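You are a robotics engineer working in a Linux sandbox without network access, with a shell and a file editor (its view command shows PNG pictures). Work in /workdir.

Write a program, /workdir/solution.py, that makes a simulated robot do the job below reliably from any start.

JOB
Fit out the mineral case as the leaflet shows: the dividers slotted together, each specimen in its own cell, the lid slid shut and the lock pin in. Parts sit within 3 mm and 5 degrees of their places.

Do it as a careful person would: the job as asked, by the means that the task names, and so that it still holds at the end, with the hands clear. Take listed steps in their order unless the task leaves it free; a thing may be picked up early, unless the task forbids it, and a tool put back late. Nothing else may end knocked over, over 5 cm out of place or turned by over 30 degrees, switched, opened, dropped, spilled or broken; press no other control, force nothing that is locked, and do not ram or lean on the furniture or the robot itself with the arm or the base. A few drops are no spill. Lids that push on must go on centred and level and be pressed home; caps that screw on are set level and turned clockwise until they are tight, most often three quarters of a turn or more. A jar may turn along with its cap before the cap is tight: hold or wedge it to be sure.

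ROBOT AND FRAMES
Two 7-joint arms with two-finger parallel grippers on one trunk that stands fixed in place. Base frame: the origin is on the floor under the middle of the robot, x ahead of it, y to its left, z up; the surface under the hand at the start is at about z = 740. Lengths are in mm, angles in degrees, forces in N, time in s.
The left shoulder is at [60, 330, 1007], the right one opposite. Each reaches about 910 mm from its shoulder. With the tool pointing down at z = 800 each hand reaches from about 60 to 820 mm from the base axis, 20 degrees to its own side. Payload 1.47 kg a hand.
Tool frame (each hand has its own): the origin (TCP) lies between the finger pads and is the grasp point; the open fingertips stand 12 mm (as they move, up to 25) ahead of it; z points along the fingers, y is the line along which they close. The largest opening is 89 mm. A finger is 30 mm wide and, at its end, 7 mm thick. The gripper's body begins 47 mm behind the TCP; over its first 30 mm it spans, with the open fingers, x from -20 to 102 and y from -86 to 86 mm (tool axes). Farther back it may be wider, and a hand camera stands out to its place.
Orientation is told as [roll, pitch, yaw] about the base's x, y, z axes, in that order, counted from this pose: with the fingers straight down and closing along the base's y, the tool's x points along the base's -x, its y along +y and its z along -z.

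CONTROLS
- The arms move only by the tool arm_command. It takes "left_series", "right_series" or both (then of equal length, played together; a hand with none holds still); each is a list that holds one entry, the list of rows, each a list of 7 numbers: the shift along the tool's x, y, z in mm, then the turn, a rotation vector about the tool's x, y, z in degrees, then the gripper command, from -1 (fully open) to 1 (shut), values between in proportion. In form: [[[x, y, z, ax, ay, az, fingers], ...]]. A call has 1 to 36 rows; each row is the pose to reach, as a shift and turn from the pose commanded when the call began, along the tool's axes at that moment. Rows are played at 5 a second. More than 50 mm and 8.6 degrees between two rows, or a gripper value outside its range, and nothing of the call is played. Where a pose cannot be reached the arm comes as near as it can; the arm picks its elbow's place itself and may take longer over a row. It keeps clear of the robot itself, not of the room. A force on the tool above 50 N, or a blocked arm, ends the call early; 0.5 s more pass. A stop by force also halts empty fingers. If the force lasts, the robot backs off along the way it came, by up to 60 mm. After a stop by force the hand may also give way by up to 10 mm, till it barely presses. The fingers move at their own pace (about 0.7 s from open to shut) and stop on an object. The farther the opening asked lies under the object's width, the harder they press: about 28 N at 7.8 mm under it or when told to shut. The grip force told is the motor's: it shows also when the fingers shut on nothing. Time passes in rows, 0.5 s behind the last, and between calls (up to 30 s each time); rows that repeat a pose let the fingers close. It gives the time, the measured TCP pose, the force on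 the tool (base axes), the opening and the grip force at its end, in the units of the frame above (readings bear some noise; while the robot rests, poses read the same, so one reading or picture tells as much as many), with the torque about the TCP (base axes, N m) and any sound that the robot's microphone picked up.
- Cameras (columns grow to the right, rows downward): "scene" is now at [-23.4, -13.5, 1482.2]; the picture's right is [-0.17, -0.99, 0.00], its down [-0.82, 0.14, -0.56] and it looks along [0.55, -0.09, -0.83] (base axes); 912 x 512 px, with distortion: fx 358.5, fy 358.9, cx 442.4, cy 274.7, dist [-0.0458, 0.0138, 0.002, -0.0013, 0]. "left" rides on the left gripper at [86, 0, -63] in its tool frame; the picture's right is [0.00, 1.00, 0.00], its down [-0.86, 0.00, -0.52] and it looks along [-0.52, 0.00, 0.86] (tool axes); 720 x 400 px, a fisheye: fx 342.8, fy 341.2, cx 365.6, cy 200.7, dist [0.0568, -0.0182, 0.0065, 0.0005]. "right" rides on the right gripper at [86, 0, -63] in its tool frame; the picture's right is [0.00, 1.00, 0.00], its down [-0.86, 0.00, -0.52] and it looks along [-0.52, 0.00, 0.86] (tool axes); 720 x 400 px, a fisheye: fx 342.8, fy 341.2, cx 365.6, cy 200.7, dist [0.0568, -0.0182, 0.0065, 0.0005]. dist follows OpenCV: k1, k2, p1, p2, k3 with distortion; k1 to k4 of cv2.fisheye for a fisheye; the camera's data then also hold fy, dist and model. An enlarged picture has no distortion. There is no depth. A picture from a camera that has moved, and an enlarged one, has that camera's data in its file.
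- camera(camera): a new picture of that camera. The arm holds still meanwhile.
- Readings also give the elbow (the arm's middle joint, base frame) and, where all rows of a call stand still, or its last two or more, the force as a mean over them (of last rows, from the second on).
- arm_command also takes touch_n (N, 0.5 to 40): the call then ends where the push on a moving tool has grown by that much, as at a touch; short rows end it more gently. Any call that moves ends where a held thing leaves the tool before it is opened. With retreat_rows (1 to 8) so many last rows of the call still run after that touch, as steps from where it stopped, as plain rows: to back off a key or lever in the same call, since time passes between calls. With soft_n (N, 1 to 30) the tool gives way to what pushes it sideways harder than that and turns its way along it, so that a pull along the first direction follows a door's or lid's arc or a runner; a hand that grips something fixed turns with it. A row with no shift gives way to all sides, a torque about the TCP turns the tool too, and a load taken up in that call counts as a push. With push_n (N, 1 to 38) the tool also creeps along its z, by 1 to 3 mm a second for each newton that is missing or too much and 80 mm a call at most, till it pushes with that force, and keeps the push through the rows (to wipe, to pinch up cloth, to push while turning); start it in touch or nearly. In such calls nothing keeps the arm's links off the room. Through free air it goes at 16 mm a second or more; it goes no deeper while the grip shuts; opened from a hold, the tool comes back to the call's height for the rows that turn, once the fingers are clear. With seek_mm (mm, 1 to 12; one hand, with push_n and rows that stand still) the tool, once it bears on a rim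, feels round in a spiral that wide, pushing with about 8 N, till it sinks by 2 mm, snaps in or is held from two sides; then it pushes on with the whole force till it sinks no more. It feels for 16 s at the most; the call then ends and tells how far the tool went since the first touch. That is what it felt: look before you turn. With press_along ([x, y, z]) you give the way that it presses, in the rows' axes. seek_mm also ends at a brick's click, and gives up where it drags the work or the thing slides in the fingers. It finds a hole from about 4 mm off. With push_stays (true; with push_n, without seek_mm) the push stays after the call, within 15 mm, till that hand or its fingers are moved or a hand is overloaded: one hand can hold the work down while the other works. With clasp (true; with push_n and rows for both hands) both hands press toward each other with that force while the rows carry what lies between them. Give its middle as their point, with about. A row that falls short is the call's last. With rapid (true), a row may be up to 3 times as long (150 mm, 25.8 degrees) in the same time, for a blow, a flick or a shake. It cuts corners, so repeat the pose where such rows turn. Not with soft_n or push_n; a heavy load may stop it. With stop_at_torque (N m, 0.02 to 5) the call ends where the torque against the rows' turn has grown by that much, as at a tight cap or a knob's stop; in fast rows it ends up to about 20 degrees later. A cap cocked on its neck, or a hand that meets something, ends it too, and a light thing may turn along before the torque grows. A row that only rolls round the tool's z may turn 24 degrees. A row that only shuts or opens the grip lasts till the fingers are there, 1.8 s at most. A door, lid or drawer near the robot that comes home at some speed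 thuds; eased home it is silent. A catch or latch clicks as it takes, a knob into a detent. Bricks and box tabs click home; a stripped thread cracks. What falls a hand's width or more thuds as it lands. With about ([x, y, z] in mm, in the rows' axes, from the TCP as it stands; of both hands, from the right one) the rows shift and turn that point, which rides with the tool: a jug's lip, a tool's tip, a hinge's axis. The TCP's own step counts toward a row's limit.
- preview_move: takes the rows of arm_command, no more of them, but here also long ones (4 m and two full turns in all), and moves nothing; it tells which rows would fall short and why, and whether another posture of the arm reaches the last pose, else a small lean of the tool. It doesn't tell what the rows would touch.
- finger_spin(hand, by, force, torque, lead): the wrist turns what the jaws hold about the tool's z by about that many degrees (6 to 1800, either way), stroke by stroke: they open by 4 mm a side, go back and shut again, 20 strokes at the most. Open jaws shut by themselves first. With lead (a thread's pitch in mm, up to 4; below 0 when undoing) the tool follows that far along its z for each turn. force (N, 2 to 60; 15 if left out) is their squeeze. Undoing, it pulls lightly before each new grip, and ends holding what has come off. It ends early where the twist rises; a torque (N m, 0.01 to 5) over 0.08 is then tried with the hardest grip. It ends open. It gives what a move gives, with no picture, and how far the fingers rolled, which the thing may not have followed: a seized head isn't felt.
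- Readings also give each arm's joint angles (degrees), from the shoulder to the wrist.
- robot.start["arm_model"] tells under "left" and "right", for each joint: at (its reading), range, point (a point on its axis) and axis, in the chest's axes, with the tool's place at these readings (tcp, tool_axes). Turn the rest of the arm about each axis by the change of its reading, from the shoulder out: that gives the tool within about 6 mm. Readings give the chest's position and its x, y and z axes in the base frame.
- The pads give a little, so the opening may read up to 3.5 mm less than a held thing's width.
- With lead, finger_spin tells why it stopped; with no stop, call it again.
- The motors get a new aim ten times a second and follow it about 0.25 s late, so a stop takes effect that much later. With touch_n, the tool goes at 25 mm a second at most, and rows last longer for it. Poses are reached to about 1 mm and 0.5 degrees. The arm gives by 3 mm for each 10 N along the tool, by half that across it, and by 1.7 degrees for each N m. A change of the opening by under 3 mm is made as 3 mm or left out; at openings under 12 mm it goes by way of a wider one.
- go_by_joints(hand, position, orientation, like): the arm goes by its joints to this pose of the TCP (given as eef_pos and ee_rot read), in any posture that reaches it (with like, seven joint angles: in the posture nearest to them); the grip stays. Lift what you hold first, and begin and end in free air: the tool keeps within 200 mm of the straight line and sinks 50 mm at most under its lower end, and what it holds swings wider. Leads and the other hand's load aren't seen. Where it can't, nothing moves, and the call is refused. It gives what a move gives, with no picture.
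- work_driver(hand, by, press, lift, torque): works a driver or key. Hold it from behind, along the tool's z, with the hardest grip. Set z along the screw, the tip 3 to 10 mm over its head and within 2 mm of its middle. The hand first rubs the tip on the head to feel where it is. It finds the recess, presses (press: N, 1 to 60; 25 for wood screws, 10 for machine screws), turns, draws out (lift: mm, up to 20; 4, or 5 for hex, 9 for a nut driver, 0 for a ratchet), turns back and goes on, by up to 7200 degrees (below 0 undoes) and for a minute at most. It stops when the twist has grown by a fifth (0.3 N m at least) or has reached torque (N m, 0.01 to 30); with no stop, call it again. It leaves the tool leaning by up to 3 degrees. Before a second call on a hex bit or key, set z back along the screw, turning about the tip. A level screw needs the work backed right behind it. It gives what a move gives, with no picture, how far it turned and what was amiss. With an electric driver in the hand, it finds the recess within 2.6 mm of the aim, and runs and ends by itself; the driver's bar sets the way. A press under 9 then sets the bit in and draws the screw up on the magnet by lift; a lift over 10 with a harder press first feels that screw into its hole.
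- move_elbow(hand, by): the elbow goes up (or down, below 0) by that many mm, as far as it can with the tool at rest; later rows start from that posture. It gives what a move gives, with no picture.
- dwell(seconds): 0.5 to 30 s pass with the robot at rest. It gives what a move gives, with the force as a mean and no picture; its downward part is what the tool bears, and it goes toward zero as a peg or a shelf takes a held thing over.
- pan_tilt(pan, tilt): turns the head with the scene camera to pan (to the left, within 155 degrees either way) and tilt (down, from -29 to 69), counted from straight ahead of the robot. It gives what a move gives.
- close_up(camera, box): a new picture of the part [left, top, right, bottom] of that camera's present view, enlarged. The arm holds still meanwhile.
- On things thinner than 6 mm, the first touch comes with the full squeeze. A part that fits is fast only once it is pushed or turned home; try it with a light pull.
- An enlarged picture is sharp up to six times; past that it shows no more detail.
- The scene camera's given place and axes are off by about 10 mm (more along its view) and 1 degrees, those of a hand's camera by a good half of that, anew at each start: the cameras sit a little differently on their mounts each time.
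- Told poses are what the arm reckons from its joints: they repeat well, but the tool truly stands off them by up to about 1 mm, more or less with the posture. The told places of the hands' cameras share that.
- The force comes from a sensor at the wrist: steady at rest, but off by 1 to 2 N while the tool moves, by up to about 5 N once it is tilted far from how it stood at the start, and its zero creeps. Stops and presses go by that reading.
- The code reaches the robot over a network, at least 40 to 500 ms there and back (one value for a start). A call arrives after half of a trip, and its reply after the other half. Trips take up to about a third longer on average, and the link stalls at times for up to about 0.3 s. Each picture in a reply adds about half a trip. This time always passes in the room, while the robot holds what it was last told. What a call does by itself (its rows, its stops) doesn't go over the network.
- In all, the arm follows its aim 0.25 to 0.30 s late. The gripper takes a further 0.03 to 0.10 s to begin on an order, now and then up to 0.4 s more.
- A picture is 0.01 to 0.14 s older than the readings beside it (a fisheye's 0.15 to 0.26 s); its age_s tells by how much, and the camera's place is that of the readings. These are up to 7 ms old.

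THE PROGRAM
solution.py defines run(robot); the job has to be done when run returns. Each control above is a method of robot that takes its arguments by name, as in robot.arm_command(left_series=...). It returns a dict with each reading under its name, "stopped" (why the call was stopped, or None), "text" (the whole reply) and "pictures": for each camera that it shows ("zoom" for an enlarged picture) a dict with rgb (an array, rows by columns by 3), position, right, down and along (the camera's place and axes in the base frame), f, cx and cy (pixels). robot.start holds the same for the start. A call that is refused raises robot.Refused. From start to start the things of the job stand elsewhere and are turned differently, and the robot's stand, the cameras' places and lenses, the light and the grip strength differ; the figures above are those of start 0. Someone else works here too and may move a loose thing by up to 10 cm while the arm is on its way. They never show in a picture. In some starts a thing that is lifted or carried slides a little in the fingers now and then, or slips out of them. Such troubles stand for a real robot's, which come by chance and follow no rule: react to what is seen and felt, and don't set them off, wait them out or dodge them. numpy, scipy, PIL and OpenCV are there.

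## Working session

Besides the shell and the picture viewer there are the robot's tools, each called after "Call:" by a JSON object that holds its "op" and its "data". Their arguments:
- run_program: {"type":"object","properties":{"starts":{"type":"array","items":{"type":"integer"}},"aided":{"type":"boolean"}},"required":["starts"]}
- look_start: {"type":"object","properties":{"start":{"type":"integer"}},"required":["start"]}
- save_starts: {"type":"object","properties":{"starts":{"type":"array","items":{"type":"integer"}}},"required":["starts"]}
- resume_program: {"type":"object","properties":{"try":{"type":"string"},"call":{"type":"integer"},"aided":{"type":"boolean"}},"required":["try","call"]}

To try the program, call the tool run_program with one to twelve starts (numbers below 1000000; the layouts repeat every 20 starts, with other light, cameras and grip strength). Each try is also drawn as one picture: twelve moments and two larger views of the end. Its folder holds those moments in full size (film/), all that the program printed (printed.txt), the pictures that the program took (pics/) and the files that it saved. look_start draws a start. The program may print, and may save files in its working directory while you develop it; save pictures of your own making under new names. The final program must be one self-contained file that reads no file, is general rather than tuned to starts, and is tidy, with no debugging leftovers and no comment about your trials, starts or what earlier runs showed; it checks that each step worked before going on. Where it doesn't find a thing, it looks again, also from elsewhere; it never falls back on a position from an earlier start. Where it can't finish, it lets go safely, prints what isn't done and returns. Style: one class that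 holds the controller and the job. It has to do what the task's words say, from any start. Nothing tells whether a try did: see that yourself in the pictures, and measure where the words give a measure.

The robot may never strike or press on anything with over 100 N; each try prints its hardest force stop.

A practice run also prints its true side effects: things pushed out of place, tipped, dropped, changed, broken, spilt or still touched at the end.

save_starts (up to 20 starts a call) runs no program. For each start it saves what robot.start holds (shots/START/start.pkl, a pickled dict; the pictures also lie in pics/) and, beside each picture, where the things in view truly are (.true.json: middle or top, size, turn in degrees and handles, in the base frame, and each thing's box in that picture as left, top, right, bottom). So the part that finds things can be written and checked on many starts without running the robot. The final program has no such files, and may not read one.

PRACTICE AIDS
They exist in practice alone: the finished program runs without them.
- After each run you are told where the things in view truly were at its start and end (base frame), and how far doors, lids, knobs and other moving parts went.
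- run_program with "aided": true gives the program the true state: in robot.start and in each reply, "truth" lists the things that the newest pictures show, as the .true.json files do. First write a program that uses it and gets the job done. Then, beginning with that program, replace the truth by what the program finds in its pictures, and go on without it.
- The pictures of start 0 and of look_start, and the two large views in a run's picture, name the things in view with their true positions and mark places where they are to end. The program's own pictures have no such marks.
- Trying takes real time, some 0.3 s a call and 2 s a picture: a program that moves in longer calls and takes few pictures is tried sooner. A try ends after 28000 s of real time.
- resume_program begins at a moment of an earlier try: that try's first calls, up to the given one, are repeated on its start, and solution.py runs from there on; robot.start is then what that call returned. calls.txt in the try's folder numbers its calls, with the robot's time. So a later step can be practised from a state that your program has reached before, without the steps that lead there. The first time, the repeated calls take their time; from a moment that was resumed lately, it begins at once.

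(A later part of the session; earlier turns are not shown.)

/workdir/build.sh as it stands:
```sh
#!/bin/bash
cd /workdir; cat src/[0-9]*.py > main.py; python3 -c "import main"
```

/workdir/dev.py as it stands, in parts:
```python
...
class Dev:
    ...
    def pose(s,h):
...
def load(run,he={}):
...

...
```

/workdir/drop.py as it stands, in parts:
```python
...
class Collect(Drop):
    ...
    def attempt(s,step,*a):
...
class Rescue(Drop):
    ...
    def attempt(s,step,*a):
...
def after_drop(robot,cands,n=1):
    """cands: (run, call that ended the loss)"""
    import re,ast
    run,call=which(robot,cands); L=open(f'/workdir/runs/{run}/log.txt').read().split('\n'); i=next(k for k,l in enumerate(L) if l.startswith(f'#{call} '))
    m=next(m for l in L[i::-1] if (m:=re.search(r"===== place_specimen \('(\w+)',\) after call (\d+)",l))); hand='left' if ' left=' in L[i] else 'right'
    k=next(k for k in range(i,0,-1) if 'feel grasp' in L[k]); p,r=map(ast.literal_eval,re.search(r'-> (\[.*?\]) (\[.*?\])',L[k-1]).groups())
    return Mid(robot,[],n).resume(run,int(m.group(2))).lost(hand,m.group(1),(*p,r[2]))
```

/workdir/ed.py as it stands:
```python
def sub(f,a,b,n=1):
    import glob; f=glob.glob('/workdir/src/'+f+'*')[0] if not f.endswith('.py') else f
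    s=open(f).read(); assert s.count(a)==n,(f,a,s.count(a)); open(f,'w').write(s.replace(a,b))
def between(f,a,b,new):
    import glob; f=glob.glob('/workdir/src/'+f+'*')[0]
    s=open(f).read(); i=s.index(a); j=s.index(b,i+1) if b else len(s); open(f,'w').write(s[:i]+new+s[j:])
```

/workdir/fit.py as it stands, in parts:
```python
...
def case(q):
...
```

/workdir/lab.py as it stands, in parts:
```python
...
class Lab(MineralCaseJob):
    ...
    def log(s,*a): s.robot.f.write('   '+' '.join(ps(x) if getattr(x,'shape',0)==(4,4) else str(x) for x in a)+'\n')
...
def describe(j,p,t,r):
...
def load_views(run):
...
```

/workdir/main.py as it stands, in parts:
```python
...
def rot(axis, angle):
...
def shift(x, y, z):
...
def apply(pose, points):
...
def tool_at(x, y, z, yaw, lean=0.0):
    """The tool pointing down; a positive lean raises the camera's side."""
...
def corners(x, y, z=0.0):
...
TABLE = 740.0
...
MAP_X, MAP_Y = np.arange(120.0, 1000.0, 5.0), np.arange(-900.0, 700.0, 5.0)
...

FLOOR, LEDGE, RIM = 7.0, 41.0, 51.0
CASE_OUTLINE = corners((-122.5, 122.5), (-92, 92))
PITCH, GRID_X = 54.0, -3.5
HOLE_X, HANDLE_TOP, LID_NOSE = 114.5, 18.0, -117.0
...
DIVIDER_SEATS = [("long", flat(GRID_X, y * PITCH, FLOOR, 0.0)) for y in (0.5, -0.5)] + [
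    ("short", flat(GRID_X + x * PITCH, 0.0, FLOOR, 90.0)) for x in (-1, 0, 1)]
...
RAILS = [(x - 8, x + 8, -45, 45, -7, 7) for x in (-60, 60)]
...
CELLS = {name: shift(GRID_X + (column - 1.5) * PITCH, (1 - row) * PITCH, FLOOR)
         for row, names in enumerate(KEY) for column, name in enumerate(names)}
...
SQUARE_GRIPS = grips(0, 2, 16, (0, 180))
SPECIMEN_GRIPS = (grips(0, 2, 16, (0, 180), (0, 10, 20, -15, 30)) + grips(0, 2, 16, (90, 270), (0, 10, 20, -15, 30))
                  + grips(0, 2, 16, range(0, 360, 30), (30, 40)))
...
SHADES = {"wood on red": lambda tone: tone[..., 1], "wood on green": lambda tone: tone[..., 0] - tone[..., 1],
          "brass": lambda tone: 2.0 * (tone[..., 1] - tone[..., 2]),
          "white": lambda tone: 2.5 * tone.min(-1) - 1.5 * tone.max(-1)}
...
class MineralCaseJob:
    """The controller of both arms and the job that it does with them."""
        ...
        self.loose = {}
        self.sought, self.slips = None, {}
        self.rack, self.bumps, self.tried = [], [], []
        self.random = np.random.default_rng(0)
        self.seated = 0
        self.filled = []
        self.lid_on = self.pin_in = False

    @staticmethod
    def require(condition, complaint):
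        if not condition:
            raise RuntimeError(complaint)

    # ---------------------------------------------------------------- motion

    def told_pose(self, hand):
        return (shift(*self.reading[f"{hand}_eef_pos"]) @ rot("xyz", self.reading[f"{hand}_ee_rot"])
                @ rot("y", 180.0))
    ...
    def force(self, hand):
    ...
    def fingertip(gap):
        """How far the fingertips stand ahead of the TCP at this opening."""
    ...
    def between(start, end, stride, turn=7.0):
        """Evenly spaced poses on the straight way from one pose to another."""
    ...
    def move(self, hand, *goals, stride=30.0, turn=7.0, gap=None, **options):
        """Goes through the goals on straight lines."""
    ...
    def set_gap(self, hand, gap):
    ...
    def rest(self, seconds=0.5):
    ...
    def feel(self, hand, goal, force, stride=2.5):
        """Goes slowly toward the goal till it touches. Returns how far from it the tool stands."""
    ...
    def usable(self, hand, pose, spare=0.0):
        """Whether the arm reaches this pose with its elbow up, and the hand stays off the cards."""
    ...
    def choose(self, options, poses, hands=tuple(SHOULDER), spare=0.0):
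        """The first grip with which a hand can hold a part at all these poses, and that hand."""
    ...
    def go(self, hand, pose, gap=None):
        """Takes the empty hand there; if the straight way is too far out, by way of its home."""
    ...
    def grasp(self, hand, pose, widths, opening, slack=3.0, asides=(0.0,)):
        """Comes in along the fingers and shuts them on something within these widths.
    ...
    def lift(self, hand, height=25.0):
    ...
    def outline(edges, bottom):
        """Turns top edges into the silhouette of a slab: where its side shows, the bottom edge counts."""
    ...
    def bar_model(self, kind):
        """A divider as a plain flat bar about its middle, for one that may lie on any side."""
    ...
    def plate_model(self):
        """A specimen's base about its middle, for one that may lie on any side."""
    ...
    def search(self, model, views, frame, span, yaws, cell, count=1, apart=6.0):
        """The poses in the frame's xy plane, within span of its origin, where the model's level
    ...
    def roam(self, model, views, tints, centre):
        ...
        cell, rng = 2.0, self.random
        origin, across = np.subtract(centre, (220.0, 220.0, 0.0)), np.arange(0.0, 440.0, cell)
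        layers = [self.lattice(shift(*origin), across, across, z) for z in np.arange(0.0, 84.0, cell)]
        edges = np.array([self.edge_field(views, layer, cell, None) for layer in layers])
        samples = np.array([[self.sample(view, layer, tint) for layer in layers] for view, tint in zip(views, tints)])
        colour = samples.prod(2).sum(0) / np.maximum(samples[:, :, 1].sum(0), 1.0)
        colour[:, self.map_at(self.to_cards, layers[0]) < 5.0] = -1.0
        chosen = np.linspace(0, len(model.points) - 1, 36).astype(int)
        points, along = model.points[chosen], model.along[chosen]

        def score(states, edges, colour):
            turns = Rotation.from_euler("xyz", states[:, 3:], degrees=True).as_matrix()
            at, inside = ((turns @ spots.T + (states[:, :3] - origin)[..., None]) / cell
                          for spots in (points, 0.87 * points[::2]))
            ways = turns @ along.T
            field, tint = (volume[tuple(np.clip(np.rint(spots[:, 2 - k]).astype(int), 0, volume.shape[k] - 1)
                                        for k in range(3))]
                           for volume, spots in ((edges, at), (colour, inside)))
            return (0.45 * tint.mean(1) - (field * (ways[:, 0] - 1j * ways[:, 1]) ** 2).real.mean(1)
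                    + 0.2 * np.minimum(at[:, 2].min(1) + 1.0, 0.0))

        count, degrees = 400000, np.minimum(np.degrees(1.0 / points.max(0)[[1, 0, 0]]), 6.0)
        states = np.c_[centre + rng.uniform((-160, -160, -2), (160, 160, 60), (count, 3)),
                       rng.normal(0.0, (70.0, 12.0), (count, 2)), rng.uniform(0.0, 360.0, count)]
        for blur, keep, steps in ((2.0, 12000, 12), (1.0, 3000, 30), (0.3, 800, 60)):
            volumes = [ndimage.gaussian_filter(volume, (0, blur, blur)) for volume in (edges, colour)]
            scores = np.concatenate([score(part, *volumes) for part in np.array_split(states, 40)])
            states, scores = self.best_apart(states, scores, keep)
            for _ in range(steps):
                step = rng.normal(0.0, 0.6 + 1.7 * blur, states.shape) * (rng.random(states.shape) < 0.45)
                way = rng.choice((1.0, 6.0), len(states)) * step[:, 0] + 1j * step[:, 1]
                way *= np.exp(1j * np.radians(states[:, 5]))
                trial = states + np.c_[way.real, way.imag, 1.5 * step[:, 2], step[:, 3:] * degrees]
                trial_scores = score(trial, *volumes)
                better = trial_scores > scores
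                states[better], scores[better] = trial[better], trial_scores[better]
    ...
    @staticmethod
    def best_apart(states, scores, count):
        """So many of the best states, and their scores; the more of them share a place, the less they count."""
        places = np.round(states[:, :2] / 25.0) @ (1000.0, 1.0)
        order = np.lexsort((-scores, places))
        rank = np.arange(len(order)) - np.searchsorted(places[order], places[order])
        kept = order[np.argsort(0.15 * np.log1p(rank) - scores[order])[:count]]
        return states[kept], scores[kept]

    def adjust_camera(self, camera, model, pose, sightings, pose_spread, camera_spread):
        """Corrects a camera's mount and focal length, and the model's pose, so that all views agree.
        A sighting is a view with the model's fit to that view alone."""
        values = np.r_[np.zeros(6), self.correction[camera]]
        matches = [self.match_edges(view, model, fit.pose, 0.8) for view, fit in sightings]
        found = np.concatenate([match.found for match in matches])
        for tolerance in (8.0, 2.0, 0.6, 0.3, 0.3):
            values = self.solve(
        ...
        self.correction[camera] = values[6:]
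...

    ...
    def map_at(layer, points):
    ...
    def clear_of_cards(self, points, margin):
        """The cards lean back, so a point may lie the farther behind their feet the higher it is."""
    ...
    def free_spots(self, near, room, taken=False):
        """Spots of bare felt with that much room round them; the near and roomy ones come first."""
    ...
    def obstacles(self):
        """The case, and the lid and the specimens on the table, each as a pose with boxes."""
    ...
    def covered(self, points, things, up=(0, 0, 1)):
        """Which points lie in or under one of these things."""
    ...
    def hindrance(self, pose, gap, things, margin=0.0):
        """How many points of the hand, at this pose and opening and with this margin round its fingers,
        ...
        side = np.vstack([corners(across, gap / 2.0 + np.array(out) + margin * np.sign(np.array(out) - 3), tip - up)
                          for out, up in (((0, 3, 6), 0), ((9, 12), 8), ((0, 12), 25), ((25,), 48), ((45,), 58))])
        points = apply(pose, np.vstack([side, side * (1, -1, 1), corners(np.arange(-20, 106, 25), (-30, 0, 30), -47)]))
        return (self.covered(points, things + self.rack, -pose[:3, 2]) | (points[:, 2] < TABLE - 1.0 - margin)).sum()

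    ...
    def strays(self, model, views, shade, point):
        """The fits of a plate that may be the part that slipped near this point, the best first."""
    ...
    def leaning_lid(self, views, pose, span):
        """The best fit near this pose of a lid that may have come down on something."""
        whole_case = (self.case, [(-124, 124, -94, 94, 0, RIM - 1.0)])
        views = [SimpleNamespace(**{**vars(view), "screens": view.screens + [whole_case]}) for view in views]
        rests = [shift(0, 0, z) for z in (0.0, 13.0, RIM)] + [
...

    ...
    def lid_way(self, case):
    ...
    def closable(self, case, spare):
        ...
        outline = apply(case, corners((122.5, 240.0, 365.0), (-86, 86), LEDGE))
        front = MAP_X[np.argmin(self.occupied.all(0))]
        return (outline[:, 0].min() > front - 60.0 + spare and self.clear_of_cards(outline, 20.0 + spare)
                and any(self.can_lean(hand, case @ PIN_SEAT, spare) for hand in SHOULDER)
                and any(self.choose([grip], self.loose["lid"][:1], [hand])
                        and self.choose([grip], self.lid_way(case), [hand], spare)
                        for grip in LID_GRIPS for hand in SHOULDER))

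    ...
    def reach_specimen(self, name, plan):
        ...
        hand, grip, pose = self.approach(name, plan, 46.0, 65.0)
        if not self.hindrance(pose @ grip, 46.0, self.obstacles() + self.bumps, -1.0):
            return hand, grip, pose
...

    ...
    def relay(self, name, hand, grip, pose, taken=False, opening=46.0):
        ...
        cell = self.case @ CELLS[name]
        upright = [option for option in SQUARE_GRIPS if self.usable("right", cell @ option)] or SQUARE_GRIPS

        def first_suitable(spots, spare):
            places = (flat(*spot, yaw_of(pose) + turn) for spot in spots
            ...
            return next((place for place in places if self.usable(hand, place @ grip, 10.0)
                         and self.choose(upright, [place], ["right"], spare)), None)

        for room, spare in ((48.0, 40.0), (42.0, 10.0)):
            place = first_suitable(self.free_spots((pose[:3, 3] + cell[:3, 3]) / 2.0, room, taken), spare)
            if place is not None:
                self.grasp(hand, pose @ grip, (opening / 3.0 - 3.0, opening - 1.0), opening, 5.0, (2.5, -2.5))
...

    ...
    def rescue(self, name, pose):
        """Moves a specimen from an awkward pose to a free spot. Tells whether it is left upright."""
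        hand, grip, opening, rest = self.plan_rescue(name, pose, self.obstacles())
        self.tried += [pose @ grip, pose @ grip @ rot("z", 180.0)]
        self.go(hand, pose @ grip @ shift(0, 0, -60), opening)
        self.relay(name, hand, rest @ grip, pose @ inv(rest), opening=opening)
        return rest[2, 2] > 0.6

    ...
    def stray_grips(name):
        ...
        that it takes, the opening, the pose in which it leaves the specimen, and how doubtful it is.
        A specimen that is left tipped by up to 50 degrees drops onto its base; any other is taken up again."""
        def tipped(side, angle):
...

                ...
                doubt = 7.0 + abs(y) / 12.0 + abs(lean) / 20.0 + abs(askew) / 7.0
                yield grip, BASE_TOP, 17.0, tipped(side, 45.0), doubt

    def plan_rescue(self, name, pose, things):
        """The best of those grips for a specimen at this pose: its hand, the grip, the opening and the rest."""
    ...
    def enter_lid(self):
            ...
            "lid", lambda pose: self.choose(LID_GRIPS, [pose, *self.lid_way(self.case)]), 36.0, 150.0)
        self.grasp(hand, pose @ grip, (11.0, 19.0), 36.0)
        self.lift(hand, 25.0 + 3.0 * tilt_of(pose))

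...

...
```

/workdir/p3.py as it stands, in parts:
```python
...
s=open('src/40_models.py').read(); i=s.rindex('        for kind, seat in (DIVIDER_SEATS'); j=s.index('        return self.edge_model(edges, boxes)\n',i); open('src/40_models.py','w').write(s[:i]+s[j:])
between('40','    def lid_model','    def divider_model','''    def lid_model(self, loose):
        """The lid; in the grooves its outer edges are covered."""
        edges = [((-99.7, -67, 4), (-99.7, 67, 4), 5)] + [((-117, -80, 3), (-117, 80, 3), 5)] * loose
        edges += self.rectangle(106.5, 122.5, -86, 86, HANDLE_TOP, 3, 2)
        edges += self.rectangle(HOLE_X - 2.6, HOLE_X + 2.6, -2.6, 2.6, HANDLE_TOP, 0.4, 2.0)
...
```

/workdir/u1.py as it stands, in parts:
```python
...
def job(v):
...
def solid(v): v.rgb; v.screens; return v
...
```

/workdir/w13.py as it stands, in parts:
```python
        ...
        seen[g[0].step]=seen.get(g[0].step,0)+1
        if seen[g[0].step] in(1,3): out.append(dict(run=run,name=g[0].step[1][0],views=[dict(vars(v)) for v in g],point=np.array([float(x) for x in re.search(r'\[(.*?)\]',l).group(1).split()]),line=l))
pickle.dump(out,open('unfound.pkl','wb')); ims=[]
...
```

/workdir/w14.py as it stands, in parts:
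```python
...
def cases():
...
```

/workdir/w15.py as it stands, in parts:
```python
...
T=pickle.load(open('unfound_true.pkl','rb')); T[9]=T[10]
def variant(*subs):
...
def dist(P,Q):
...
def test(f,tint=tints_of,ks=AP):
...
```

```bash
cd /workdir; cat > /tmp/e.py <<'E'
from ed import *
sub('80','tipped(side, 45.0), doubt','tipped(side, 50.0 + askew), doubt')
sub('80','return rest[2, 2] > 0.6','return rest[2, 2] > 0.4')
sub('80','tipped by up to 50 degrees drops','tipped by up to 60 degrees drops')
sub('80','''        upright = [option for option in SQUARE_GRIPS if self.usable("right", cell @ option)] or SQUARE_GRIPS
''','''        upright = [option for option in SQUARE_GRIPS if self.usable("right", cell @ option)] or SQUARE_GRIPS
        things = self.obstacles()
''')
sub('80','''                         and self.choose(upright, [place], ["right"], spare)), None)
''','''                         and self.choose(upright, [place], ["right"], spare)
                         and not (roomy and self.hindrance(shift(0, 0, 10) @ place @ grip, opening, things))), None)
''')
sub('80','def first_suitable(spots, spare):','def first_suitable(spots, spare, roomy=False):')
sub('80','''        for room, spare in ((48.0, 40.0), (42.0, 10.0)):
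            place = first_suitable(self.free_spots((pose[:3, 3] + cell[:3, 3]) / 2.0, room, taken), spare)
''','''        for room, spare, roomy in ((48.0, 40.0, True), (42.0, 10.0, True), (42.0, 10.0, False)):
            place = first_suitable(self.free_spots((pose[:3, 3] + cell[:3, 3]) / 2.0, room, taken), spare, roomy)
''')
sub('70','''        front = MAP_X[np.argmin(self.occupied.all(0))]
        return (outline[:, 0].min() > front - 60.0 + spare and self.clear_of_cards(outline, 20.0 + spare)
''','''        front = MAP_X[np.argmin(self.occupied.all(0))]
        finger = corners((HOLE_X + 20.0, HOLE_X + 42.0 + spare), (-15, 15), 10)
        return (outline[:, 0].min() > front - 60.0 + spare and self.clear_of_cards(outline, 20.0 + spare)
                and not any(self.covered(apply(lid, finger), [(case, WHOLE_CASE)]).any() for lid in self.loose["lid"][:1])
''')
sub('60','''        whole_case = (self.case, [(-124, 124, -94, 94, 0, RIM - 1.0)])
''','''        whole_case = self.case, WHOLE_CASE
''')
sub('00','''PITCH, GRID_X =''','''WHOLE_CASE = [(-124, 124, -94, 94, 0, RIM - 1.0)]
PITCH, GRID_X =''')
sub('70','''        finger = corners((HOLE_X + 20.0, HOLE_X + 42.0 + spare), (-15, 15), 10)
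''','''        lids, finger = self.loose["lid"][:1], corners((HOLE_X + 20.0, HOLE_X + 42.0 + spare), (-15, 15), 10)
''')
sub('70','for lid in self.loose["lid"][:1])','for lid in lids)')
sub('70','''self.choose([grip], self.loose["lid"][:1], [hand])
                        and self.choose([grip], self.lid_way(case), [hand], spare)
''','''self.choose([grip], lids, [hand]) and self.choose([grip], self.lid_way(case), [hand], spare)
''')
sub('80','''        self.grasp(hand, pose @ grip, (11.0, 19.0), 36.0)
        self.lift(hand, 25.0 + 3.0''','''        if self.hindrance(pose @ grip, 36.0, self.bumps):
            self.set_gap(hand, 23.0)
        self.grasp(hand, pose @ grip, (11.0, 19.0), 36.0)
        self.lift(hand, 25.0 + 3.0''')
E
PYTHONPATH=. python3 /tmp/e.py; ./build.sh; awk 'length>120' main.py
cat > w16.py <<'E'
from w15 import *
def ba(states,scores,count):
    n=Rotation.from_euler("xyz", states[:, 3:], degrees=True).as_matrix()[:, :, 2]; n*=np.sign(n[:,2:])
    places = np.round(np.c_[states[:, :2] / 25.0, n[:,:2]*K]) @ (1000.0, 1.0, 0.1, 0.01)
    order = np.lexsort((-scores, places))
    rank = np.arange(len(order)) - np.searchsorted(places[order], places[order])
    kept = order[np.argsort(0.15 * np.log1p(rank) - scores[order])[:count]]
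    return states[kept], scores[kept]
K=1.2
if sys.argv[1]=='a':
    MineralCaseJob.best_apart=staticmethod(ba); test(variant(('(70.0, 12.0)','(70.0, 22.0)')))
else:
    test(variant(('(70.0, 12.0)','(70.0, 22.0)'),('0.45 * tint.mean(1)','1.0 * tint.mean(1)')))
E
(OMP_NUM_THREADS=1 python3 w16.py a > /tmp/a.txt 2>&1 &) ; OMP_NUM_THREADS=1 python3 w16.py b; sleep 10; cat /tmp/a.txt
```

```text
0 true 1.21 near best 1.21 top 1.43 med 1.22 | closest 1.7 rank 21  15s
1 true 1.22 near best 1.30 top 1.85 med 1.30 | closest 9.6 rank 10  13s
2 true 1.46 near best 1.48 top 1.86 med 1.15 | closest 1.5 rank 6  13s
4 true 1.18 near best 1.21 top 1.62 med 0.96 | closest 2.9 rank 8  15s
5 true 1.26 near best 1.33 top 1.67 med 1.18 | closest 15.0 rank 73  12s
6 true 1.22 near best 1.32 top 1.68 med 1.31 | closest 12.9 rank 15  11s
7 true 1.11 near best 1.09 top 1.47 med 1.21 | closest 16.0 rank 40  16s
8 true 0.84 near best 0.99 top 1.76 med 1.07 | closest 10.2 rank 39  16s
9 true 1.34 near best 1.39 top 1.69 med 1.29 | closest 14.7 rank 31  13s
10 true 1.27 near best 1.46 top 1.64 med 1.31 | closest 20.1 rank 35  13s
12 true 1.51 near best 1.52 top 1.84 med 1.34 | closest 1.3 rank 9  14s
0 true 0.75 near best 0.79 top 1.08 med 0.66 | closest 2.4 rank 42  20s
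1 true 0.77 near best 0.95 top 1.31 med 0.79 | closest 4.1 rank 30  15s
2 true 0.95 near best 0.97 top 1.33 med 0.68 | closest 2.8 rank 11  14s
4 true 0.77 near best 0.87 top 1.14 med 0.58 | closest 2.0 rank 25  17s
5 true 0.76 near best 0.82 top 1.24 med 0.67 | closest 12.0 rank 35  13s
6 true 0.72 near best 0.82 top 1.23 med 0.70 | closest 3.7 rank 54  16s
7 true 0.74 near best 0.82 top 1.10 med 0.65 | closest 4.1 rank 56  16s
8 true 0.49 near best 0.69 top 1.20 med 0.61 | closest 31.5 rank 70  15s
9 true 0.80 near best 0.97 top 1.21 med 0.75 | closest 3.3 rank 41  15s
10 true 0.75 near best 0.92 top 1.19 med 0.74 | closest 4.9 rank 51  16s
```

```bash
cd /workdir; cat > /tmp/e.py <<'E'
from ed import *
sub('50','''the more of them share a place, the less they count."""
        places = np.round(states[:, :2] / 25.0) @ (1000.0, 1.0)
''','''the more share a place and a lean, the less they count."""
        normals = Rotation.from_euler("xyz", states[:, 3:], degrees=True).apply((0, 0, 1.2))
        places = np.round(np.c_[states[:, :2] / 25.0, normals[:, :2] * np.sign(normals[:, 2:])]) @ (1e5, 100, 10, 1)
''')
sub('50','rng.normal(0.0, (70.0, 12.0), (count, 2)), rng.uniform(0.0, 360.0, count)]','rng.normal(0.0, (70.0, 9.0 + 5.5 * degrees[1]), (count, 2)), rng.uniform(0.0, 360.0, count)]')
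E
PYTHONPATH=. python3 /tmp/e.py; ./build.sh; awk 'length>120' main.py; cat dsets.py; ls -t r*.py s*.py w*.py | head -50 | tr '\n' ' '; grep -l "strays" *.py
cat > w17.py <<'E'
from w15 import *
if sys.argv[1]!='0.45': MineralCaseJob.roam=variant(('0.45 * tint.mean(1)',sys.argv[1]+' * tint.mean(1)'))
for k,c,j,vs in cases():
    t=time.time(); F=j.strays(j.plate_model(),vs,SHADES['white'],c['point'])
    print(k,' '.join('%.2f d%.0f'%(f.score,dist(f.pose,T[k])) for f in F[:4]),'%.0fs'%(time.time()-t),flush=True)
E
(OMP_NUM_THREADS=1 python3 w17.py 0.75 > /tmp/a.txt 2>&1 &) ; OMP_NUM_THREADS=1 python3 w17.py 0.45; sleep 15; echo; cat /tmp/a.txt
```

```text
from off import *
import glob
def sets(pat):
    for r in sorted(glob.glob('/workdir/runs/'+pat)):
        r=r.split('/')[-1]; J,V=replay(r); cur=[]
        for v in list(V.values())+[SimpleNamespace(by='')]:
            if v.by=='views_round': cur.append(v)
            elif cur: at(J,cur[0]); cards(J,r,cur[0]); yield r,J,cur; cur=[]
def cards(J,r,v):
    import glob
    f=sorted(glob.glob(f'/workdir/runs/{r}/state*.pkl'),key=lambda f:int(f.split('state')[-1][:-4]))[1:]; J.to_cards=pickle.load(open(f[0],'rb'))['to_cards'] if f else np.full((len(MAP_Y),len(MAP_X)),99.)
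if __name__=='__main__':
    ims=[]
    for r,J,vs in sets(sys.argv[1]):
        im=cv2.resize(vs[min(1,len(vs)-1)].rgb.astype(np.uint8),(360,300),interpolation=cv2.INTER_AREA); cv2.putText(im,'%s %d %d'%(r[9:],vs[0].n,len(vs)),(3,15),0,.5,(255,255,0)); ims.append(im)
    print(len(ims),vs[0].rgb.shape); mon(ims[:25],5)
w16.py solution.py sol_drop.py w15.py w14.py w13.py w12.py w10.py w11.py w9.py w8.py w7.py w6.py w5.py w1.py w4.py w3.py w2.py s8.py s7.py s6.py s5.py s4.py s3.py s2.py s1.py r15.py r8.py r14.py r11.py r13.py r12.py r10.py r9.py r7.py r3.py r6.py r5.py r4.py r2.py r1.py lab.py
main.py
main045.py
main057.py
r8.py
solution.py
0 0.76 d0 0.58 d178 0.57 d167 65s
1 0.75 d0 0.67 d170 57s
2 0.82 d0 62s
4 0.74 d1 78s
5 0.85 d0 65s
6 0.77 d0 67s
7 0.78 d0 73s
8 0.75 d8 76s
Still running in the background as job /tmp/bash_jobs.1000/bfe3c99e6d0b (pid 8380).
```

```bash
cd /workdir; sleep 200; cat /tmp/bash_jobs.1000/bfe3c99e6d0b/stdout | tail -16; cat r8.py; grep -c ROAM runs/0[34]*/log.txt | grep -v ':0' | tr '\n' ' '; uptime; ps aux --sort=-%cpu | head -4 | cut -c1-150
```

```text
9 0.66 d1 72s
10 0.69 d0 70s
12 0.85 d0 71s

0 0.77 d0 0.59 d178 0.57 d166 67s
1 0.74 d0 0.67 d170 57s
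2 0.82 d0 63s
4 0.74 d1 75s
5 0.85 d0 63s
6 0.77 d0 65s
7 0.77 d0 0.58 d181 0.57 d162 76s
8 0.75 d8 74s
9 0.63 d1 69s
10 0.68 d0 66s
12 0.86 d0 71s
12 true 1.00 near best 1.04 top 1.28 med 0.76 | closest 3.2 rank 9  26s
from dsets import *
from r3 import centre_of
from multiprocessing import Pool
def work(a):
    for r,J,vs in sets(a):
        if vs[0].step[0]!='seat_divider' or (r[:3]=='023' and vs[0].n>110): continue
        things=J.obstacles()
        for v in vs: v.screens=v.screens[:1]+things
        kind=DIVIDER_SEATS[vs[0].step[1][0]][0]; m=J.bar_model(kind); t=time.time()
        fits=J.strays(m,vs,SHADES['brass'],SimpleNamespace(point=centre_of(vs),things=things))
        T={tuple(a['centre']):a['yaw'] for v in vs for a in v.truth if kind in a['name']}
        s=f'{r[2:3]+r[9:]} {vs[0].n} {kind[0]} {time.time()-t:.0f}s: '
        for f in fits[:4]:
            P=f.pose; d,a=min([(norm(P[:3,3]-c),abs(wrap(2*(y-np.degrees(np.arctan2(P[1,0],P[0,0])))))/2) for c,y in T.items()],default=(99,99))
            st=tilt_of(P)>85 and abs(P[2,3]-757)<2.5
            s+=('T' if d<5 and a<4 else 'n' if d<25 and a<5 else 'x')+('s' if st else ' ')+'%.0f t%-2.0f d%-3.1f  '%(100*f.score,tilt_of(P),min(d,9.9))
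        print(s,flush=True)
if __name__=='__main__':
    Pool(2).map(work,['025_start8','026_start2','025_start5']+['023_start%d'%k for k in(1,3,5,8,12,19)],1)
runs/030_start39/log.txt:1 runs/031_start39/log.txt:1 runs/031_start43/log.txt:7 runs/031_start51/log.txt:3 runs/031_start55/log.txt:7 runs/040_start13/log.txt:3 runs/040_start23/log.txt:2 runs/040_start28/log.txt:4 runs/040_start5/log.txt:2 runs/041_start60/log.txt:2 runs/041_start64/log.txt:2 runs/042_start70/log.txt:1 runs/042_start71/log.txt:2 runs/042_start72/log.txt:6 runs/042_start74/log.txt:2 runs/042_start77/log.txt:1 runs/042_start78/log.txt:2 runs/042_start79/log.txt:4 runs/043_start72/log.txt:1 runs/044_start100/log.txt:7 runs/044_start102/log.txt:7 runs/044_start106/log.txt:8 runs/044_start109/log.txt:4 runs/044_start110/log.txt:12 runs/044_start116/log.txt:13 runs/044_start119/log.txt:15 runs/044_start23/log.txt:8 runs/047_start23/log.txt:2 runs/048_start106/log.txt:10 runs/049_start102/log.txt:4  15:45:27 up 10:13,  0 users,  load average: 1.13, 1.76, 1.42
USER       PID %CPU %MEM    VSZ   RSS TTY      STAT START   TIME COMMAND
root         1  0.5  0.3  66076 13552 ?        S<Ll 05:31   3:31 /process_api --firecracker-init --addr 0.0.0.0:2024 --max-ws-buffer-size 32768 --bloc
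root      7792  0.3  0.0      0     0 ?        I    14:54   0:11 [kdamond.0]
```

```bash
cd /workdir; cat > w18.py <<'E'
from u1 import *
import glob,re
jobs=[]
for r in sorted(glob.glob('runs/04[0-3]*')):
    L=open(r+'/log.txt').read().split('\n'); n=0
    for l in L:
        if l.startswith('#'): n=int(l[1:].split()[0])
        if '=====' in l: step=l; 
        if 'ROAM' in l and 'seat_divider' in step: jobs.append((r,int(re.search(r'after call (\d+)',step).group(1)),n,l))
print(len(jobs))
for r,c,n,l in jobs[int(sys.argv[1])::2][:7]:
    V=load_views(r); vs=[solid(v) for k,v in V.items() if n-12<k<=n and v.by=='views_round'][-4:]
    j=job(vs[0]); st=pickle.load(open(f'{r}/state{c}.pkl','rb')); j.to_cards,j.occupied,j.rack=st['to_cards'],st['occupied'],st['rack']
    p=np.array(re.search(r'\[(.*?)\]',l).group(1).split(),float); kind=DIVIDER_SEATS[j.seated][0]; t=time.time()
    F=j.strays(j.bar_model(kind),vs,SHADES['brass'],p)
    print(r[5:],n,'%.0fs'%(time.time()-t),'\n  old',' '.join('%s %s'%(a,b.replace('.','')) for a,b in re.findall(r'(\d\.\d\d)/\d+ (\[.*?\])',l)),'\n  new',' '.join('%.2f %s'%(f.score,f.pose[:3,3].round().astype(int)) for f in F[:4]),flush=True)
E
(OMP_NUM_THREADS=1 timeout 570 python3 w18.py 0 > /tmp/a.txt 2>&1 &) ; OMP_NUM_THREADS=1 timeout 550 python3 w18.py 1; sleep 20; cat /tmp/a.txt
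```

```text
16
16
Traceback (most recent call last):
  File "/workdir/w18.py", line 14, in <module>
    p=np.array(re.search(r'\[(.*?)\]',l).group(1).split(),float); kind=DIVIDER_SEATS[j.seated][0]; t=time.time()
                                                                       ~~~~~~~~~~~~~^^^^^^^^^^
TypeError: list indices must be integers or slices, not listTraceback (most recent call last):
  File "/workdir/w18.py", line 14, in <module>
    p=np.array(re.search(r'\[(.*?)\]',l).group(1).split(),float); kind=DIVIDER_SEATS[j.seated][0]; t=time.time()
                                                                       ~~~~~~~~~~~~~^^^^^^^^^^
TypeError: list indices must be integers or slices, not list
```

```bash
cd /workdir; sed -i 's/    p=np.array(re.search/    j.seated=len(j.seated) if isinstance(j.seated,list) else j.seated; j.rack=[x if isinstance(x,tuple) else (x,RAILS) for x in j.rack]\n    p=np.array(re.search/' w18.py
OMP_NUM_THREADS=1 timeout 560 python3 w18.py 0 > /tmp/a.txt 2>&1 & OMP_NUM_THREADS=1 timeout 560 python3 w18.py 1; wait; cat /tmp/a.txt
```

```text
16
040_start13 173 55s 
  old 0.89 [ 399 -444  757] 0.86 [ 459 -442  757] 0.74 [ 430 -420  755] 
  new 0.89 [ 399 -444  757] 0.86 [ 459 -442  757] 0.73 [ 430 -420  755] 0.58 [ 463 -442  775]
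040_start23 119 52s 
  old 0.76 [ 383 -324  789] 0.58 [ 511 -212  784] 0.58 [ 428 -264  806] 
  new 0.73 [ 383 -324  789]
040_start28 91 49s 
  old 0.88 [ 473 -330  767] 0.88 [ 412 -460  757] 0.86 [ 442 -467  757] 
  new 0.86 [ 442 -467  757] 0.86 [ 473 -330  767] 0.85 [ 412 -461  757] 0.76 [ 506 -454  757]
040_start28 219 43s 
  old 0.86 [ 442 -440  758] 0.86 [ 454 -306  750] 0.58 [ 477 -161  819] 
  new 0.77 [ 454 -306  750] 0.56 [ 616 -179  781]
040_start5 91 51s 
  old 0.89 [ 428 -444  757] 0.84 [ 461 -332  753] 0.78 [ 368 -472  757] 
  new 0.89 [ 428 -444  757] 0.80 [ 461 -332  754] 0.79 [ 398 -472  757] 0.77 [ 367 -472  757]
042_start71 145 49s 
  old 0.85 [ 290 -446  757] 
  new 0.85 [ 290 -446  757]
042_start79 144 46s 
  old 0.85 [ 286 -376  757] 0.72 [ 394 -279  742] 0.67 [ 260 -149  775] 
  new 0.85 [ 286 -376  757] 0.66 [ 394 -279  742] 0.57 [ 424 -159  776]
16
040_start13 108 52s 
  old 0.76 [ 518 -316  745] 
  new 0.73 [ 518 -316  745]
040_start13 215 54s 
  old 0.86 [ 399 -443  757] 0.75 [ 430 -420  755] 
  new 0.86 [ 399 -443  757] 0.75 [ 430 -420  755]
040_start23 184 52s 
  old 0.73 [ 348 -477  753] 0.71 [ 273 -504  757] 
  new 0.72 [ 348 -476  753] 0.71 [ 273 -504  757]
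040_start28 155 48s 
  old 0.90 [ 440 -466  757] 0.88 [ 411 -459  757] 0.83 [ 463 -295  751] 
  new 0.90 [ 440 -466  757] 0.79 [ 463 -295  751]
040_start28 297 50s 
  old 0.77 [ 373 -403  749] 0.59 [ 434 -377  747] 0.55 [ 415 -491  750] 
  new 0.79 [ 373 -402  749] 0.60 [ 443 -380  747]
040_start5 169 49s 
  old 0.87 [ 337 -445  757] 0.85 [ 378 -408  761] 0.81 [ 397 -445  757] 
  new 0.86 [ 337 -445  757] 0.86 [ 378 -408  761] 0.80 [ 397 -445  757] 0.58 [ 351 -461  747]
042_start79 118 49s 
  old 0.94 [ 288 -377  757] 0.91 [ 347 -381  757] 0.75 [ 394 -279  742] 
  new 0.92 [ 288 -377  757] 0.90 [ 347 -381  757] 0.67 [ 394 -279  742] 0.58 [ 260 -143  775]
```

```bash
cd /workdir; cat > /tmp/e.py <<'E'
from ed import *
between('50','''    @staticmethod
    def best_apart''','    def adjust_camera','')
sub('50','''        count, degrees = 400000, np.minimum(np.degrees(1.0 / points.max(0)[[1, 0, 0]]), 6.0)
''','''        def best_apart(states, scores, count):
            """So many of the best states and their scores; the more share a place and a lean, the less they count."""
            normals = Rotation.from_euler("xyz", states[:, 3:], degrees=True).apply((0.0, 0.0, 1.2 * squareness))
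            bins = np.round(np.c_[states[:, :2] / 25.0, normals[:, :2] * np.sign(normals[:, 2:])]) @ (1e5, 100, 10, 1)
            order = np.lexsort((-scores, bins))
            rank = np.arange(len(order)) - np.searchsorted(bins[order], bins[order])
            kept = order[np.argsort(0.15 * np.log1p(rank) - scores[order])[:count]]
            return states[kept], scores[kept]

        count, degrees = 400000, np.minimum(np.degrees(1.0 / points.max(0)[[1, 0, 0]]), 6.0)
''')
sub('50','''        points, along = model.points[chosen], model.along[chosen]
''','''        points, along = model.points[chosen], model.along[chosen]
        squareness = points[:, 1].max() / points[:, 0].max()
''')
sub('50','9.0 + 5.5 * degrees[1]','11.0 + 11.0 * squareness')
sub('50','self.best_apart(','best_apart(',2)
E
PYTHONPATH=. python3 /tmp/e.py; ./build.sh; awk 'length>120' main.py
cat > w19.py <<'E'
from u1 import *
import glob,collections
seen=set(); rng=np.random.default_rng(0); C=collections.Counter()
from scipy.spatial import cKDTree
def outl(P,a,b): 
    t=np.linspace(-1,1,int(max(a,b))); o=np.ones_like(t); return apply(P,np.c_[np.r_[t*a,t*a,o*a,-o*a],np.r_[o*b,-o*b,t*b,t*b],np.zeros(4*len(t))])[:,:2]
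for r in sorted(glob.glob('runs/04[1-5]*')+glob.glob('runs/05*')+glob.glob('runs/03*'),reverse=True):
    lay=int(r.split('start')[1])%20; fs=sorted(glob.glob(r+'/state*.pkl'),key=lambda f:int(f.split('state')[-1][:-4]))
    if lay in seen or len(fs)<7 or not fs[0].endswith('state0.pkl'): continue
    st=pickle.load(open(fs[6],'rb'))
    if st['filled'] or not all(st['loose'].get(n) for n in CELLS): continue
    seen.add(lay); j=job(SimpleNamespace(state={})); st.pop('step'); vars(j).update(st); j.seated=5; j.rack=[x if isinstance(x,tuple) else (x,RAILS) for x in j.rack]
    base=[n for n in CELLS if (c:=j.choose(SPECIMEN_GRIPS,j.loose[n][:1])) and j.hindrance(j.loose[n][0]@c[1],46,j.obstacles(),-1)]
    lid=j.loose['lid'][0]; x,y,_=abs(apply(inv(j.case)@lid,(HOLE_X,0,0))); out=[]
    for n in CELLS:
        P0=j.loose[n][0]
        for _ in range(25):
            a=rng.uniform(0,7); P=shift(*rng.uniform(50,100)*np.array([np.cos(a),np.sin(a),0]))@P0
            o=np.c_[outl(P,29,29),np.full(116,TABLE)]
            others=[(j.case,[(-123,123,-92,92,-1,50)]),(lid,[(-123,123,-86,86,-1,50)])]+[(j.loose[m][0],[(-24,24,-24,24,-1,9)]) for m in CELLS if m!=n]
            if j.covered(o,others).any() or j.map_at(j.to_cards,o).min()<3 or o[:,0].min()<MAP_X[np.argmin(j.occupied.all(0))]-25: continue
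            j.loose[n]=[P]; c=j.choose(SPECIMEN_GRIPS,[P]); C['all']+=1
            if c is None:
                try: h,g,op,rest=j.plan_rescue(n,P,j.obstacles()); k='norm-unreach'
                except RuntimeError: k='unreach'
                C[k]+=1; out.append((k,P[:2,3].round().tolist(),int(j.map_at(j.to_cards,P[:3,3]))))
            elif j.hindrance(P@c[1],46,j.obstacles(),-1):
                h,g,op,rest=j.plan_rescue(n,P,j.obstacles()); k='rescued' if not j.hindrance(P@g,op,j.obstacles(),0) else 'stuck'; C[k]+=1
                if k=='stuck': out.append(describe(j,P,j.obstacles(),(h,g,op,rest)))
            j.loose[n]=[P0]
    print(lay,base,'handle %.0f'%max(x-122.5,y-92),out[:4],flush=True)
print(C)
E
timeout 550 python3 w19.py
```

```text
11 [] handle 79 []
7 [] handle 275 []
4 [] handle 261 []
3 [] handle 295 []
1 [] handle 149 []
8 [] handle 292 []
19 [] handle 296 []
10 [] handle 306 []
9 [] handle 254 []
2 [] handle 108 []
0 [] handle 319 []
18 [] handle 299 []
17 [] handle 282 []
15 [] handle 325 []
13 [] handle 286 [('unreach', [886.0, -31.0], 75), ('unreach', [904.0, -55.0], 50)]
12 [] handle 58 []
Counter({'all': 2044, 'rescued': 2, 'unreach': 2})
```

```bash
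cd /workdir; grep -n -A12 "def finger_boxes" src/*.py | cut -c1-170; cat > solution.py <<'E'
import sys; sys.path.insert(0,'/workdir')
from drop import *
class Probe(Lab):
    def run(s):
        s.attempt(s.prepare); h='right'
        for d in (8,10,12,14,16,18,20,22,25):
            goal=s.case@tool_at(-30,92+d+23,12+s.fingertip(46),180); goal=s.case@s.choose([inv(s.case)@goal,inv(s.case)@goal@rot('z',180)],[s.case],[h])[1]
            if d==8: s.go(h,goal@shift(0,0,-60),46.0)
            s.move(h,goal@shift(0,0,-45)); r=s.feel(h,goal@shift(0,0,8),4.0,2.0); print(d,'touch at up %.1f'%(47-r),s.force(h)); s.move(h,goal@shift(0,0,-45))
def run(robot): Probe(robot).run()
E
```

```text
src/30_camera.py:79:    def finger_boxes(self, gap):
src/30_camera.py-80-        tip, half = self.fingertip(gap), gap / 2.0
src/30_camera.py-81-        boxes = [(-20, 20, -55, 55, -120, -47)]
src/30_camera.py-82-        for side in (-1, 1):
src/30_camera.py-83-            boxes += [(-15, 15, side * half, side * (half + 12), tip - 42, tip),
src/30_camera.py-84-                      (-15, 15, side * (half + 3), side * (half + 50), -60, tip - 42)]
src/30_camera.py-85-        return boxes
src/30_camera.py-86-
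src/30_camera.py-87-    @staticmethod
src/30_camera.py-88-    def hidden(points, eye, boxes, shrink=0.5):
src/30_camera.py-89-        """Which points have one of the boxes between them and the eye."""
src/30_camera.py-90-        blocked = np.zeros(len(points), bool)
src/30_camera.py-91-        start, rate = np.ascontiguousarray(points.T), np.ascontiguousarray(1.0 / (eye - points + 1e-9).T)
```

Call:
{"op": "run_program", "data": {"starts": [2], "aided": true}}

```text
start 2: the program ran to its end; ended at 165 s after 86 calls; force stops 0; side effects: none; picture: runs/058_start2/film.png
truly, at the start (base frame, mm): mineral case middle [574.0, -147.0, 765.0], turned -8.0 degrees; short divider middle [438.0, -431.0, 757.0], turned -88.0 degrees; short divider middle [468.0, -430.0, 757.0], turned -88.0 degrees; short divider middle [498.0, -429.0, 757.0], turned -88.0 degrees; long divider middle [528.0, -428.0, 757.0], turned -88.0 degrees; long divider middle [558.0, -427.0, 757.0], turned -88.0 degrees; pyrite specimen middle [599.0, 356.0, 755.0], turned 179.0 degrees; malachite specimen middle [592.0, 83.0, 755.0], turned -162.0 degrees; quartz specimen middle [638.0, 5.0, 755.0], turned -91.0 degrees; garnet specimen middle [423.0, 360.0, 753.0], turned 27.0 degrees; lapis specimen middle [611.0, 233.0, 754.0], turned -24.0 degrees; calcite specimen middle [635.0, 162.0, 753.0], turned -89.0 degrees; obsidian specimen middle [739.0, 335.0, 755.0], turned -160.0 degrees; sulphur specimen middle [691.0, 69.0, 755.0], turned -179.0 degrees; amethyst specimen middle [494.0, 126.0, 755.0], turned 95.0 degrees; galena specimen middle [509.0, 367.0, 754.0], turned 151.0 degrees
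truly, at the end (base frame, mm): mineral case middle [574.0, -147.0, 765.0], turned -8.0 degrees; short divider middle [438.0, -431.0, 757.0], turned -88.0 degrees; short divider middle [468.0, -430.0, 757.0], turned -88.0 degrees; short divider middle [498.0, -429.0, 757.0], turned -88.0 degrees; long divider middle [528.0, -428.0, 757.0], turned -88.0 degrees; long divider middle [558.0, -427.0, 757.0], turned -88.0 degrees; pyrite specimen middle [599.0, 356.0, 755.0], turned 179.0 degrees; malachite specimen middle [592.0, 83.0, 755.0], turned -162.0 degrees; quartz specimen middle [638.0, 5.0, 755.0], turned -91.0 degrees; garnet specimen middle [423.0, 360.0, 753.0], turned 27.0 degrees; lapis specimen middle [611.0, 233.0, 754.0], turned -24.0 degrees; calcite specimen middle [635.0, 162.0, 753.0], turned -89.0 degrees; obsidian specimen middle [739.0, 335.0, 755.0], turned -160.0 degrees; sulphur specimen middle [691.0, 69.0, 755.0], turned -179.0 degrees; amethyst specimen middle [494.0, 126.0, 755.0], turned 95.0 degrees; galena specimen middle [509.0, 367.0, 754.0], turned 151.0 degrees
8 touch at up 7.9 [-0.2 -0.2  0.7]
10 touch at up 7.9 [-0.1 -0.3  0.5]
12 touch at up 7.5 [-0.3 -0.1  0.6]
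14 touch at up 7.9 [-0.3 -0.5  0.7]
16 touch at up 42.9 [0.6 2.3 0.8]
18 touch at up 43.9 [0.1 0.2 0.6]
20 touch at up 47.0 [-0.1  1.   2.4]
22 touch at up 47.0 [-0.3  0.4  0.9]
25 touch at up 47.0 [-0.1  0.   0.1]
```

```bash
cd /workdir; grep "touch_n=4" runs/058_start2/log.txt | cut -c1-170 | sed -n '1p;4p;5p'; grep "camera \(right\|left\)" runs/058_start2/log.txt | tail -2 | cut -c1-150
cat > /tmp/e.py <<'E'
from ed import *
sub('60','''                          for out, up in (((0, 3, 6), 0), ((9, 12), 8), ((0, 12), 25), ((25,), 48), ((45,), 58))])
''','''                          for up, out in FINGER_PROFILE])
''')
sub('00','''
FLOOR, LEDGE, RIM =''','''# Distances from the fingertip, each with how far points of the finger lie from its pad's face there.
FINGER_PROFILE = ((0, (0, 3, 6)), (9, (9, 14)), (25, (0, 14)), (44, (18,)), (50, (27,)), (58, (45,)))

FLOOR, LEDGE, RIM =''')
sub('80','self.obstacles() + self.bumps, -1.0):','self.obstacles() + self.bumps, 1.0):')
E
PYTHONPATH=. python3 /tmp/e.py; ./build.sh; awk 'length>120' main.py; sed -i 's/j.obstacles(),-1)/j.obstacles(),1)/g' w19.py; timeout 550 python3 w19.py
```

```text
#61 t112.5  right=27 touch_n=4.0 -> [562.0, -20.1, 806.3] [0.2, 0.1, 171.9] F[-0.2, -0.2, 0.7]  gap 45.6 q[20, 35, 14, 98, -11, 49, 47] STOP stopped in row 10 (right hand
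#70 t124.8  right=27 touch_n=4.0 -> [562.9, -15.4, 806.3] [-0.1, -0.1, 171.4] F[-0.3, -0.5, 0.7]  gap 46.0 q[20, 35, 14, 97, -10, 50, 47] STOP stopped in row 10 (right ha
#73 t132.5  right=27 touch_n=4.0 -> [563.8, -11.9, 771.1] [0.0, -0.1, 171.9] F[0.6, 2.3, 0.8] T[-0.05, 0.0, 0.0] gap 45.2 q[21, 39, 13, 96, -11, 46, 47] STOP stopped in r
   camera left [ 2.49 -5.06 12.05  0.78 -0.56 -0.02  0.18] (574.2 -147.0 740.0 | yaw -8.20 tilt 0.0)
   camera left [ 2.49 -5.04 12.04  0.78 -0.56 -0.02  0.18] (574.2 -147.0 740.0 | yaw -8.20 tilt 0.0)
11 [] handle 79 []
7 [] handle 275 []
4 [] handle 261 ['right open 49 at [-4.  4. 21.] z[-0.5  0.5 -0.7] y[-0.7 -0.7  0. ] tip 0 tilt 45 hind [3, 3, 3, 3] in case (-195.3 289.6 0.0 | yaw -40.90 tilt 0.0)']
3 [] handle 295 []
1 [] handle 149 ['left open 42 at [ 4. -0. 21.] z[-0.7  0.  -0.7] y[-0. -1.  0.] tip 0 tilt 45 hind [3, 3, 3, 3] in case (-176.0 240.9 0.0 | yaw -77.42 tilt 0.0)', 'right open 46 at [ 0.  3. 25.] z[-0.  -0.5 -0.9] y[-1.  0.  0.] tip 0 tilt 30 hind [0, 2, 5, 8] in case (-163.1 93.3 0.0 | yaw -77.42 tilt 0.0)']
8 [] handle 292 ['right open 37 at [ 0.  3. 20.] z[-0.  -0.5 -0.9] y[-1.  0.  0.] tip 0 tilt 30 hind [0, 1, 4, 9] in case (-165.0 -72.5 0.0 | yaw -99.51 tilt 0.0)']
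19 [] handle 296 []
10 [] handle 306 []
9 [] handle 254 []
2 [] handle 108 []
0 [] handle 319 []
18 [] handle 299 []
17 [] handle 282 []
15 [] handle 325 []
13 [] handle 286 [('unreach', [886.0, -31.0], 75), ('unreach', [904.0, -55.0], 50), 'right open 46 at [-0. -6. 20.] z[-0.  -0.5 -0.9] y[-1.  0.  0.] tip 0 tilt 30 hind [0, 2, 3, 3] in case (163.8 -74.0 0.0 | yaw 59.61 tilt 0.0)']
12 [] handle 58 []
Counter({'all': 2044, 'rescued': 11, 'stuck': 5, 'unreach': 2})
```

```bash
cd /workdir; cat > /tmp/e.py <<'E'
from ed import *
sub('80','''        hand, grip, opening, rest = self.plan_rescue(name, pose, self.obstacles())
''','''        self.loose[name] = []
        hand, grip, opening, rest = self.plan_rescue(name, pose, self.obstacles())
''')
sub('w19.py',"                h,g,op,rest=j.plan_rescue(n,P,j.obstacles()); k='rescued'","                j.loose[n]=[]; h,g,op,rest=j.plan_rescue(n,P,j.obstacles()); k='rescued'")
sub('w19.py',"if k=='stuck': out","out")
sub('w19.py',"    print(lay,","    if out or base: print(lay,")
E
PYTHONPATH=. python3 /tmp/e.py; ./build.sh;  timeout 550 python3 w19.py | sed 's/ in case[^)]*)//g' | cut -c1-330
cat > solution.py <<'E'
import sys; sys.path.insert(0,'/workdir')
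from drop import *
def run(robot): Lab(robot).run()
E
```

```text
11 [] handle 79 ['right open 46 at [ 0.  0. 16.] z[-0. -0. -1.] y[ 1. -0.  0.] tip 0 tilt 0 hind [0, 0, 0, 0]']
7 [] handle 275 ['right open 42 at [ 0.  0. 16.] z[ 0.  0. -1.] y[0. 1. 0.] tip 0 tilt 0 hind [0, 0, 0, 0]']
4 [] handle 261 ['right open 42 at [-6.  0. 25.] z[-0.5  0.  -0.9] y[0. 1. 0.] tip 0 tilt 30 hind [0, 0, 0, 0]']
1 [] handle 149 ['right open 32 at [ 0.  0. 16.] z[ 0.  0. -1.] y[0. 1. 0.] tip 0 tilt 0 hind [0, 0, 0, 0]', 'right open 32 at [ 0.  0. 16.] z[ 0.  0. -1.] y[0. 1. 0.] tip 0 tilt 0 hind [0, 0, 0, 0]', 'right open 32 at [ 0.  0. 16.] z[ 0.  0. -1.] y[0. 1. 0.] tip 0 tilt 0 hind [0, 0, 0, 0]', 'left open 44 at [-5.  0. 21.] z[-0.7
8 [] handle 292 ['right open 44 at [ 0.  0. 16.] z[ 0.  0. -1.] y[0. 1. 0.] tip 0 tilt 0 hind [0, 0, 0, 0]', 'right open 44 at [ 0.  0. 16.] z[ 0.  0. -1.] y[0. 1. 0.] tip 0 tilt 0 hind [0, 0, 0, 0]']
17 [] handle 282 ['right open 44 at [ 0.  0. 16.] z[ 0.  0. -1.] y[0. 1. 0.] tip 0 tilt 0 hind [0, 0, 0, 0]']
13 [] handle 286 [('unreach', [886.0, -31.0], 75), ('unreach', [904.0, -55.0], 50), 'right open 44 at [ 0.  0. 16.] z[ 0.  0. -1.] y[0. 1. 0.] tip 0 tilt 0 hind [0, 0, 0, 0]', 'right open 35 at [ 0.  0. 16.] z[ 0.  0. -1.] y[0. 1. 0.] tip 0 tilt 0 hind [0, 0, 0, 0]']
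12 [] handle 58 ['right open 32 at [ 0.  0. 16.] z[ 0.  0. -1.] y[0. 1. 0.] tip 0 tilt 0 hind [0, 0, 0, 0]']
Counter({'all': 2044, 'rescued': 16, 'unreach': 2})
```

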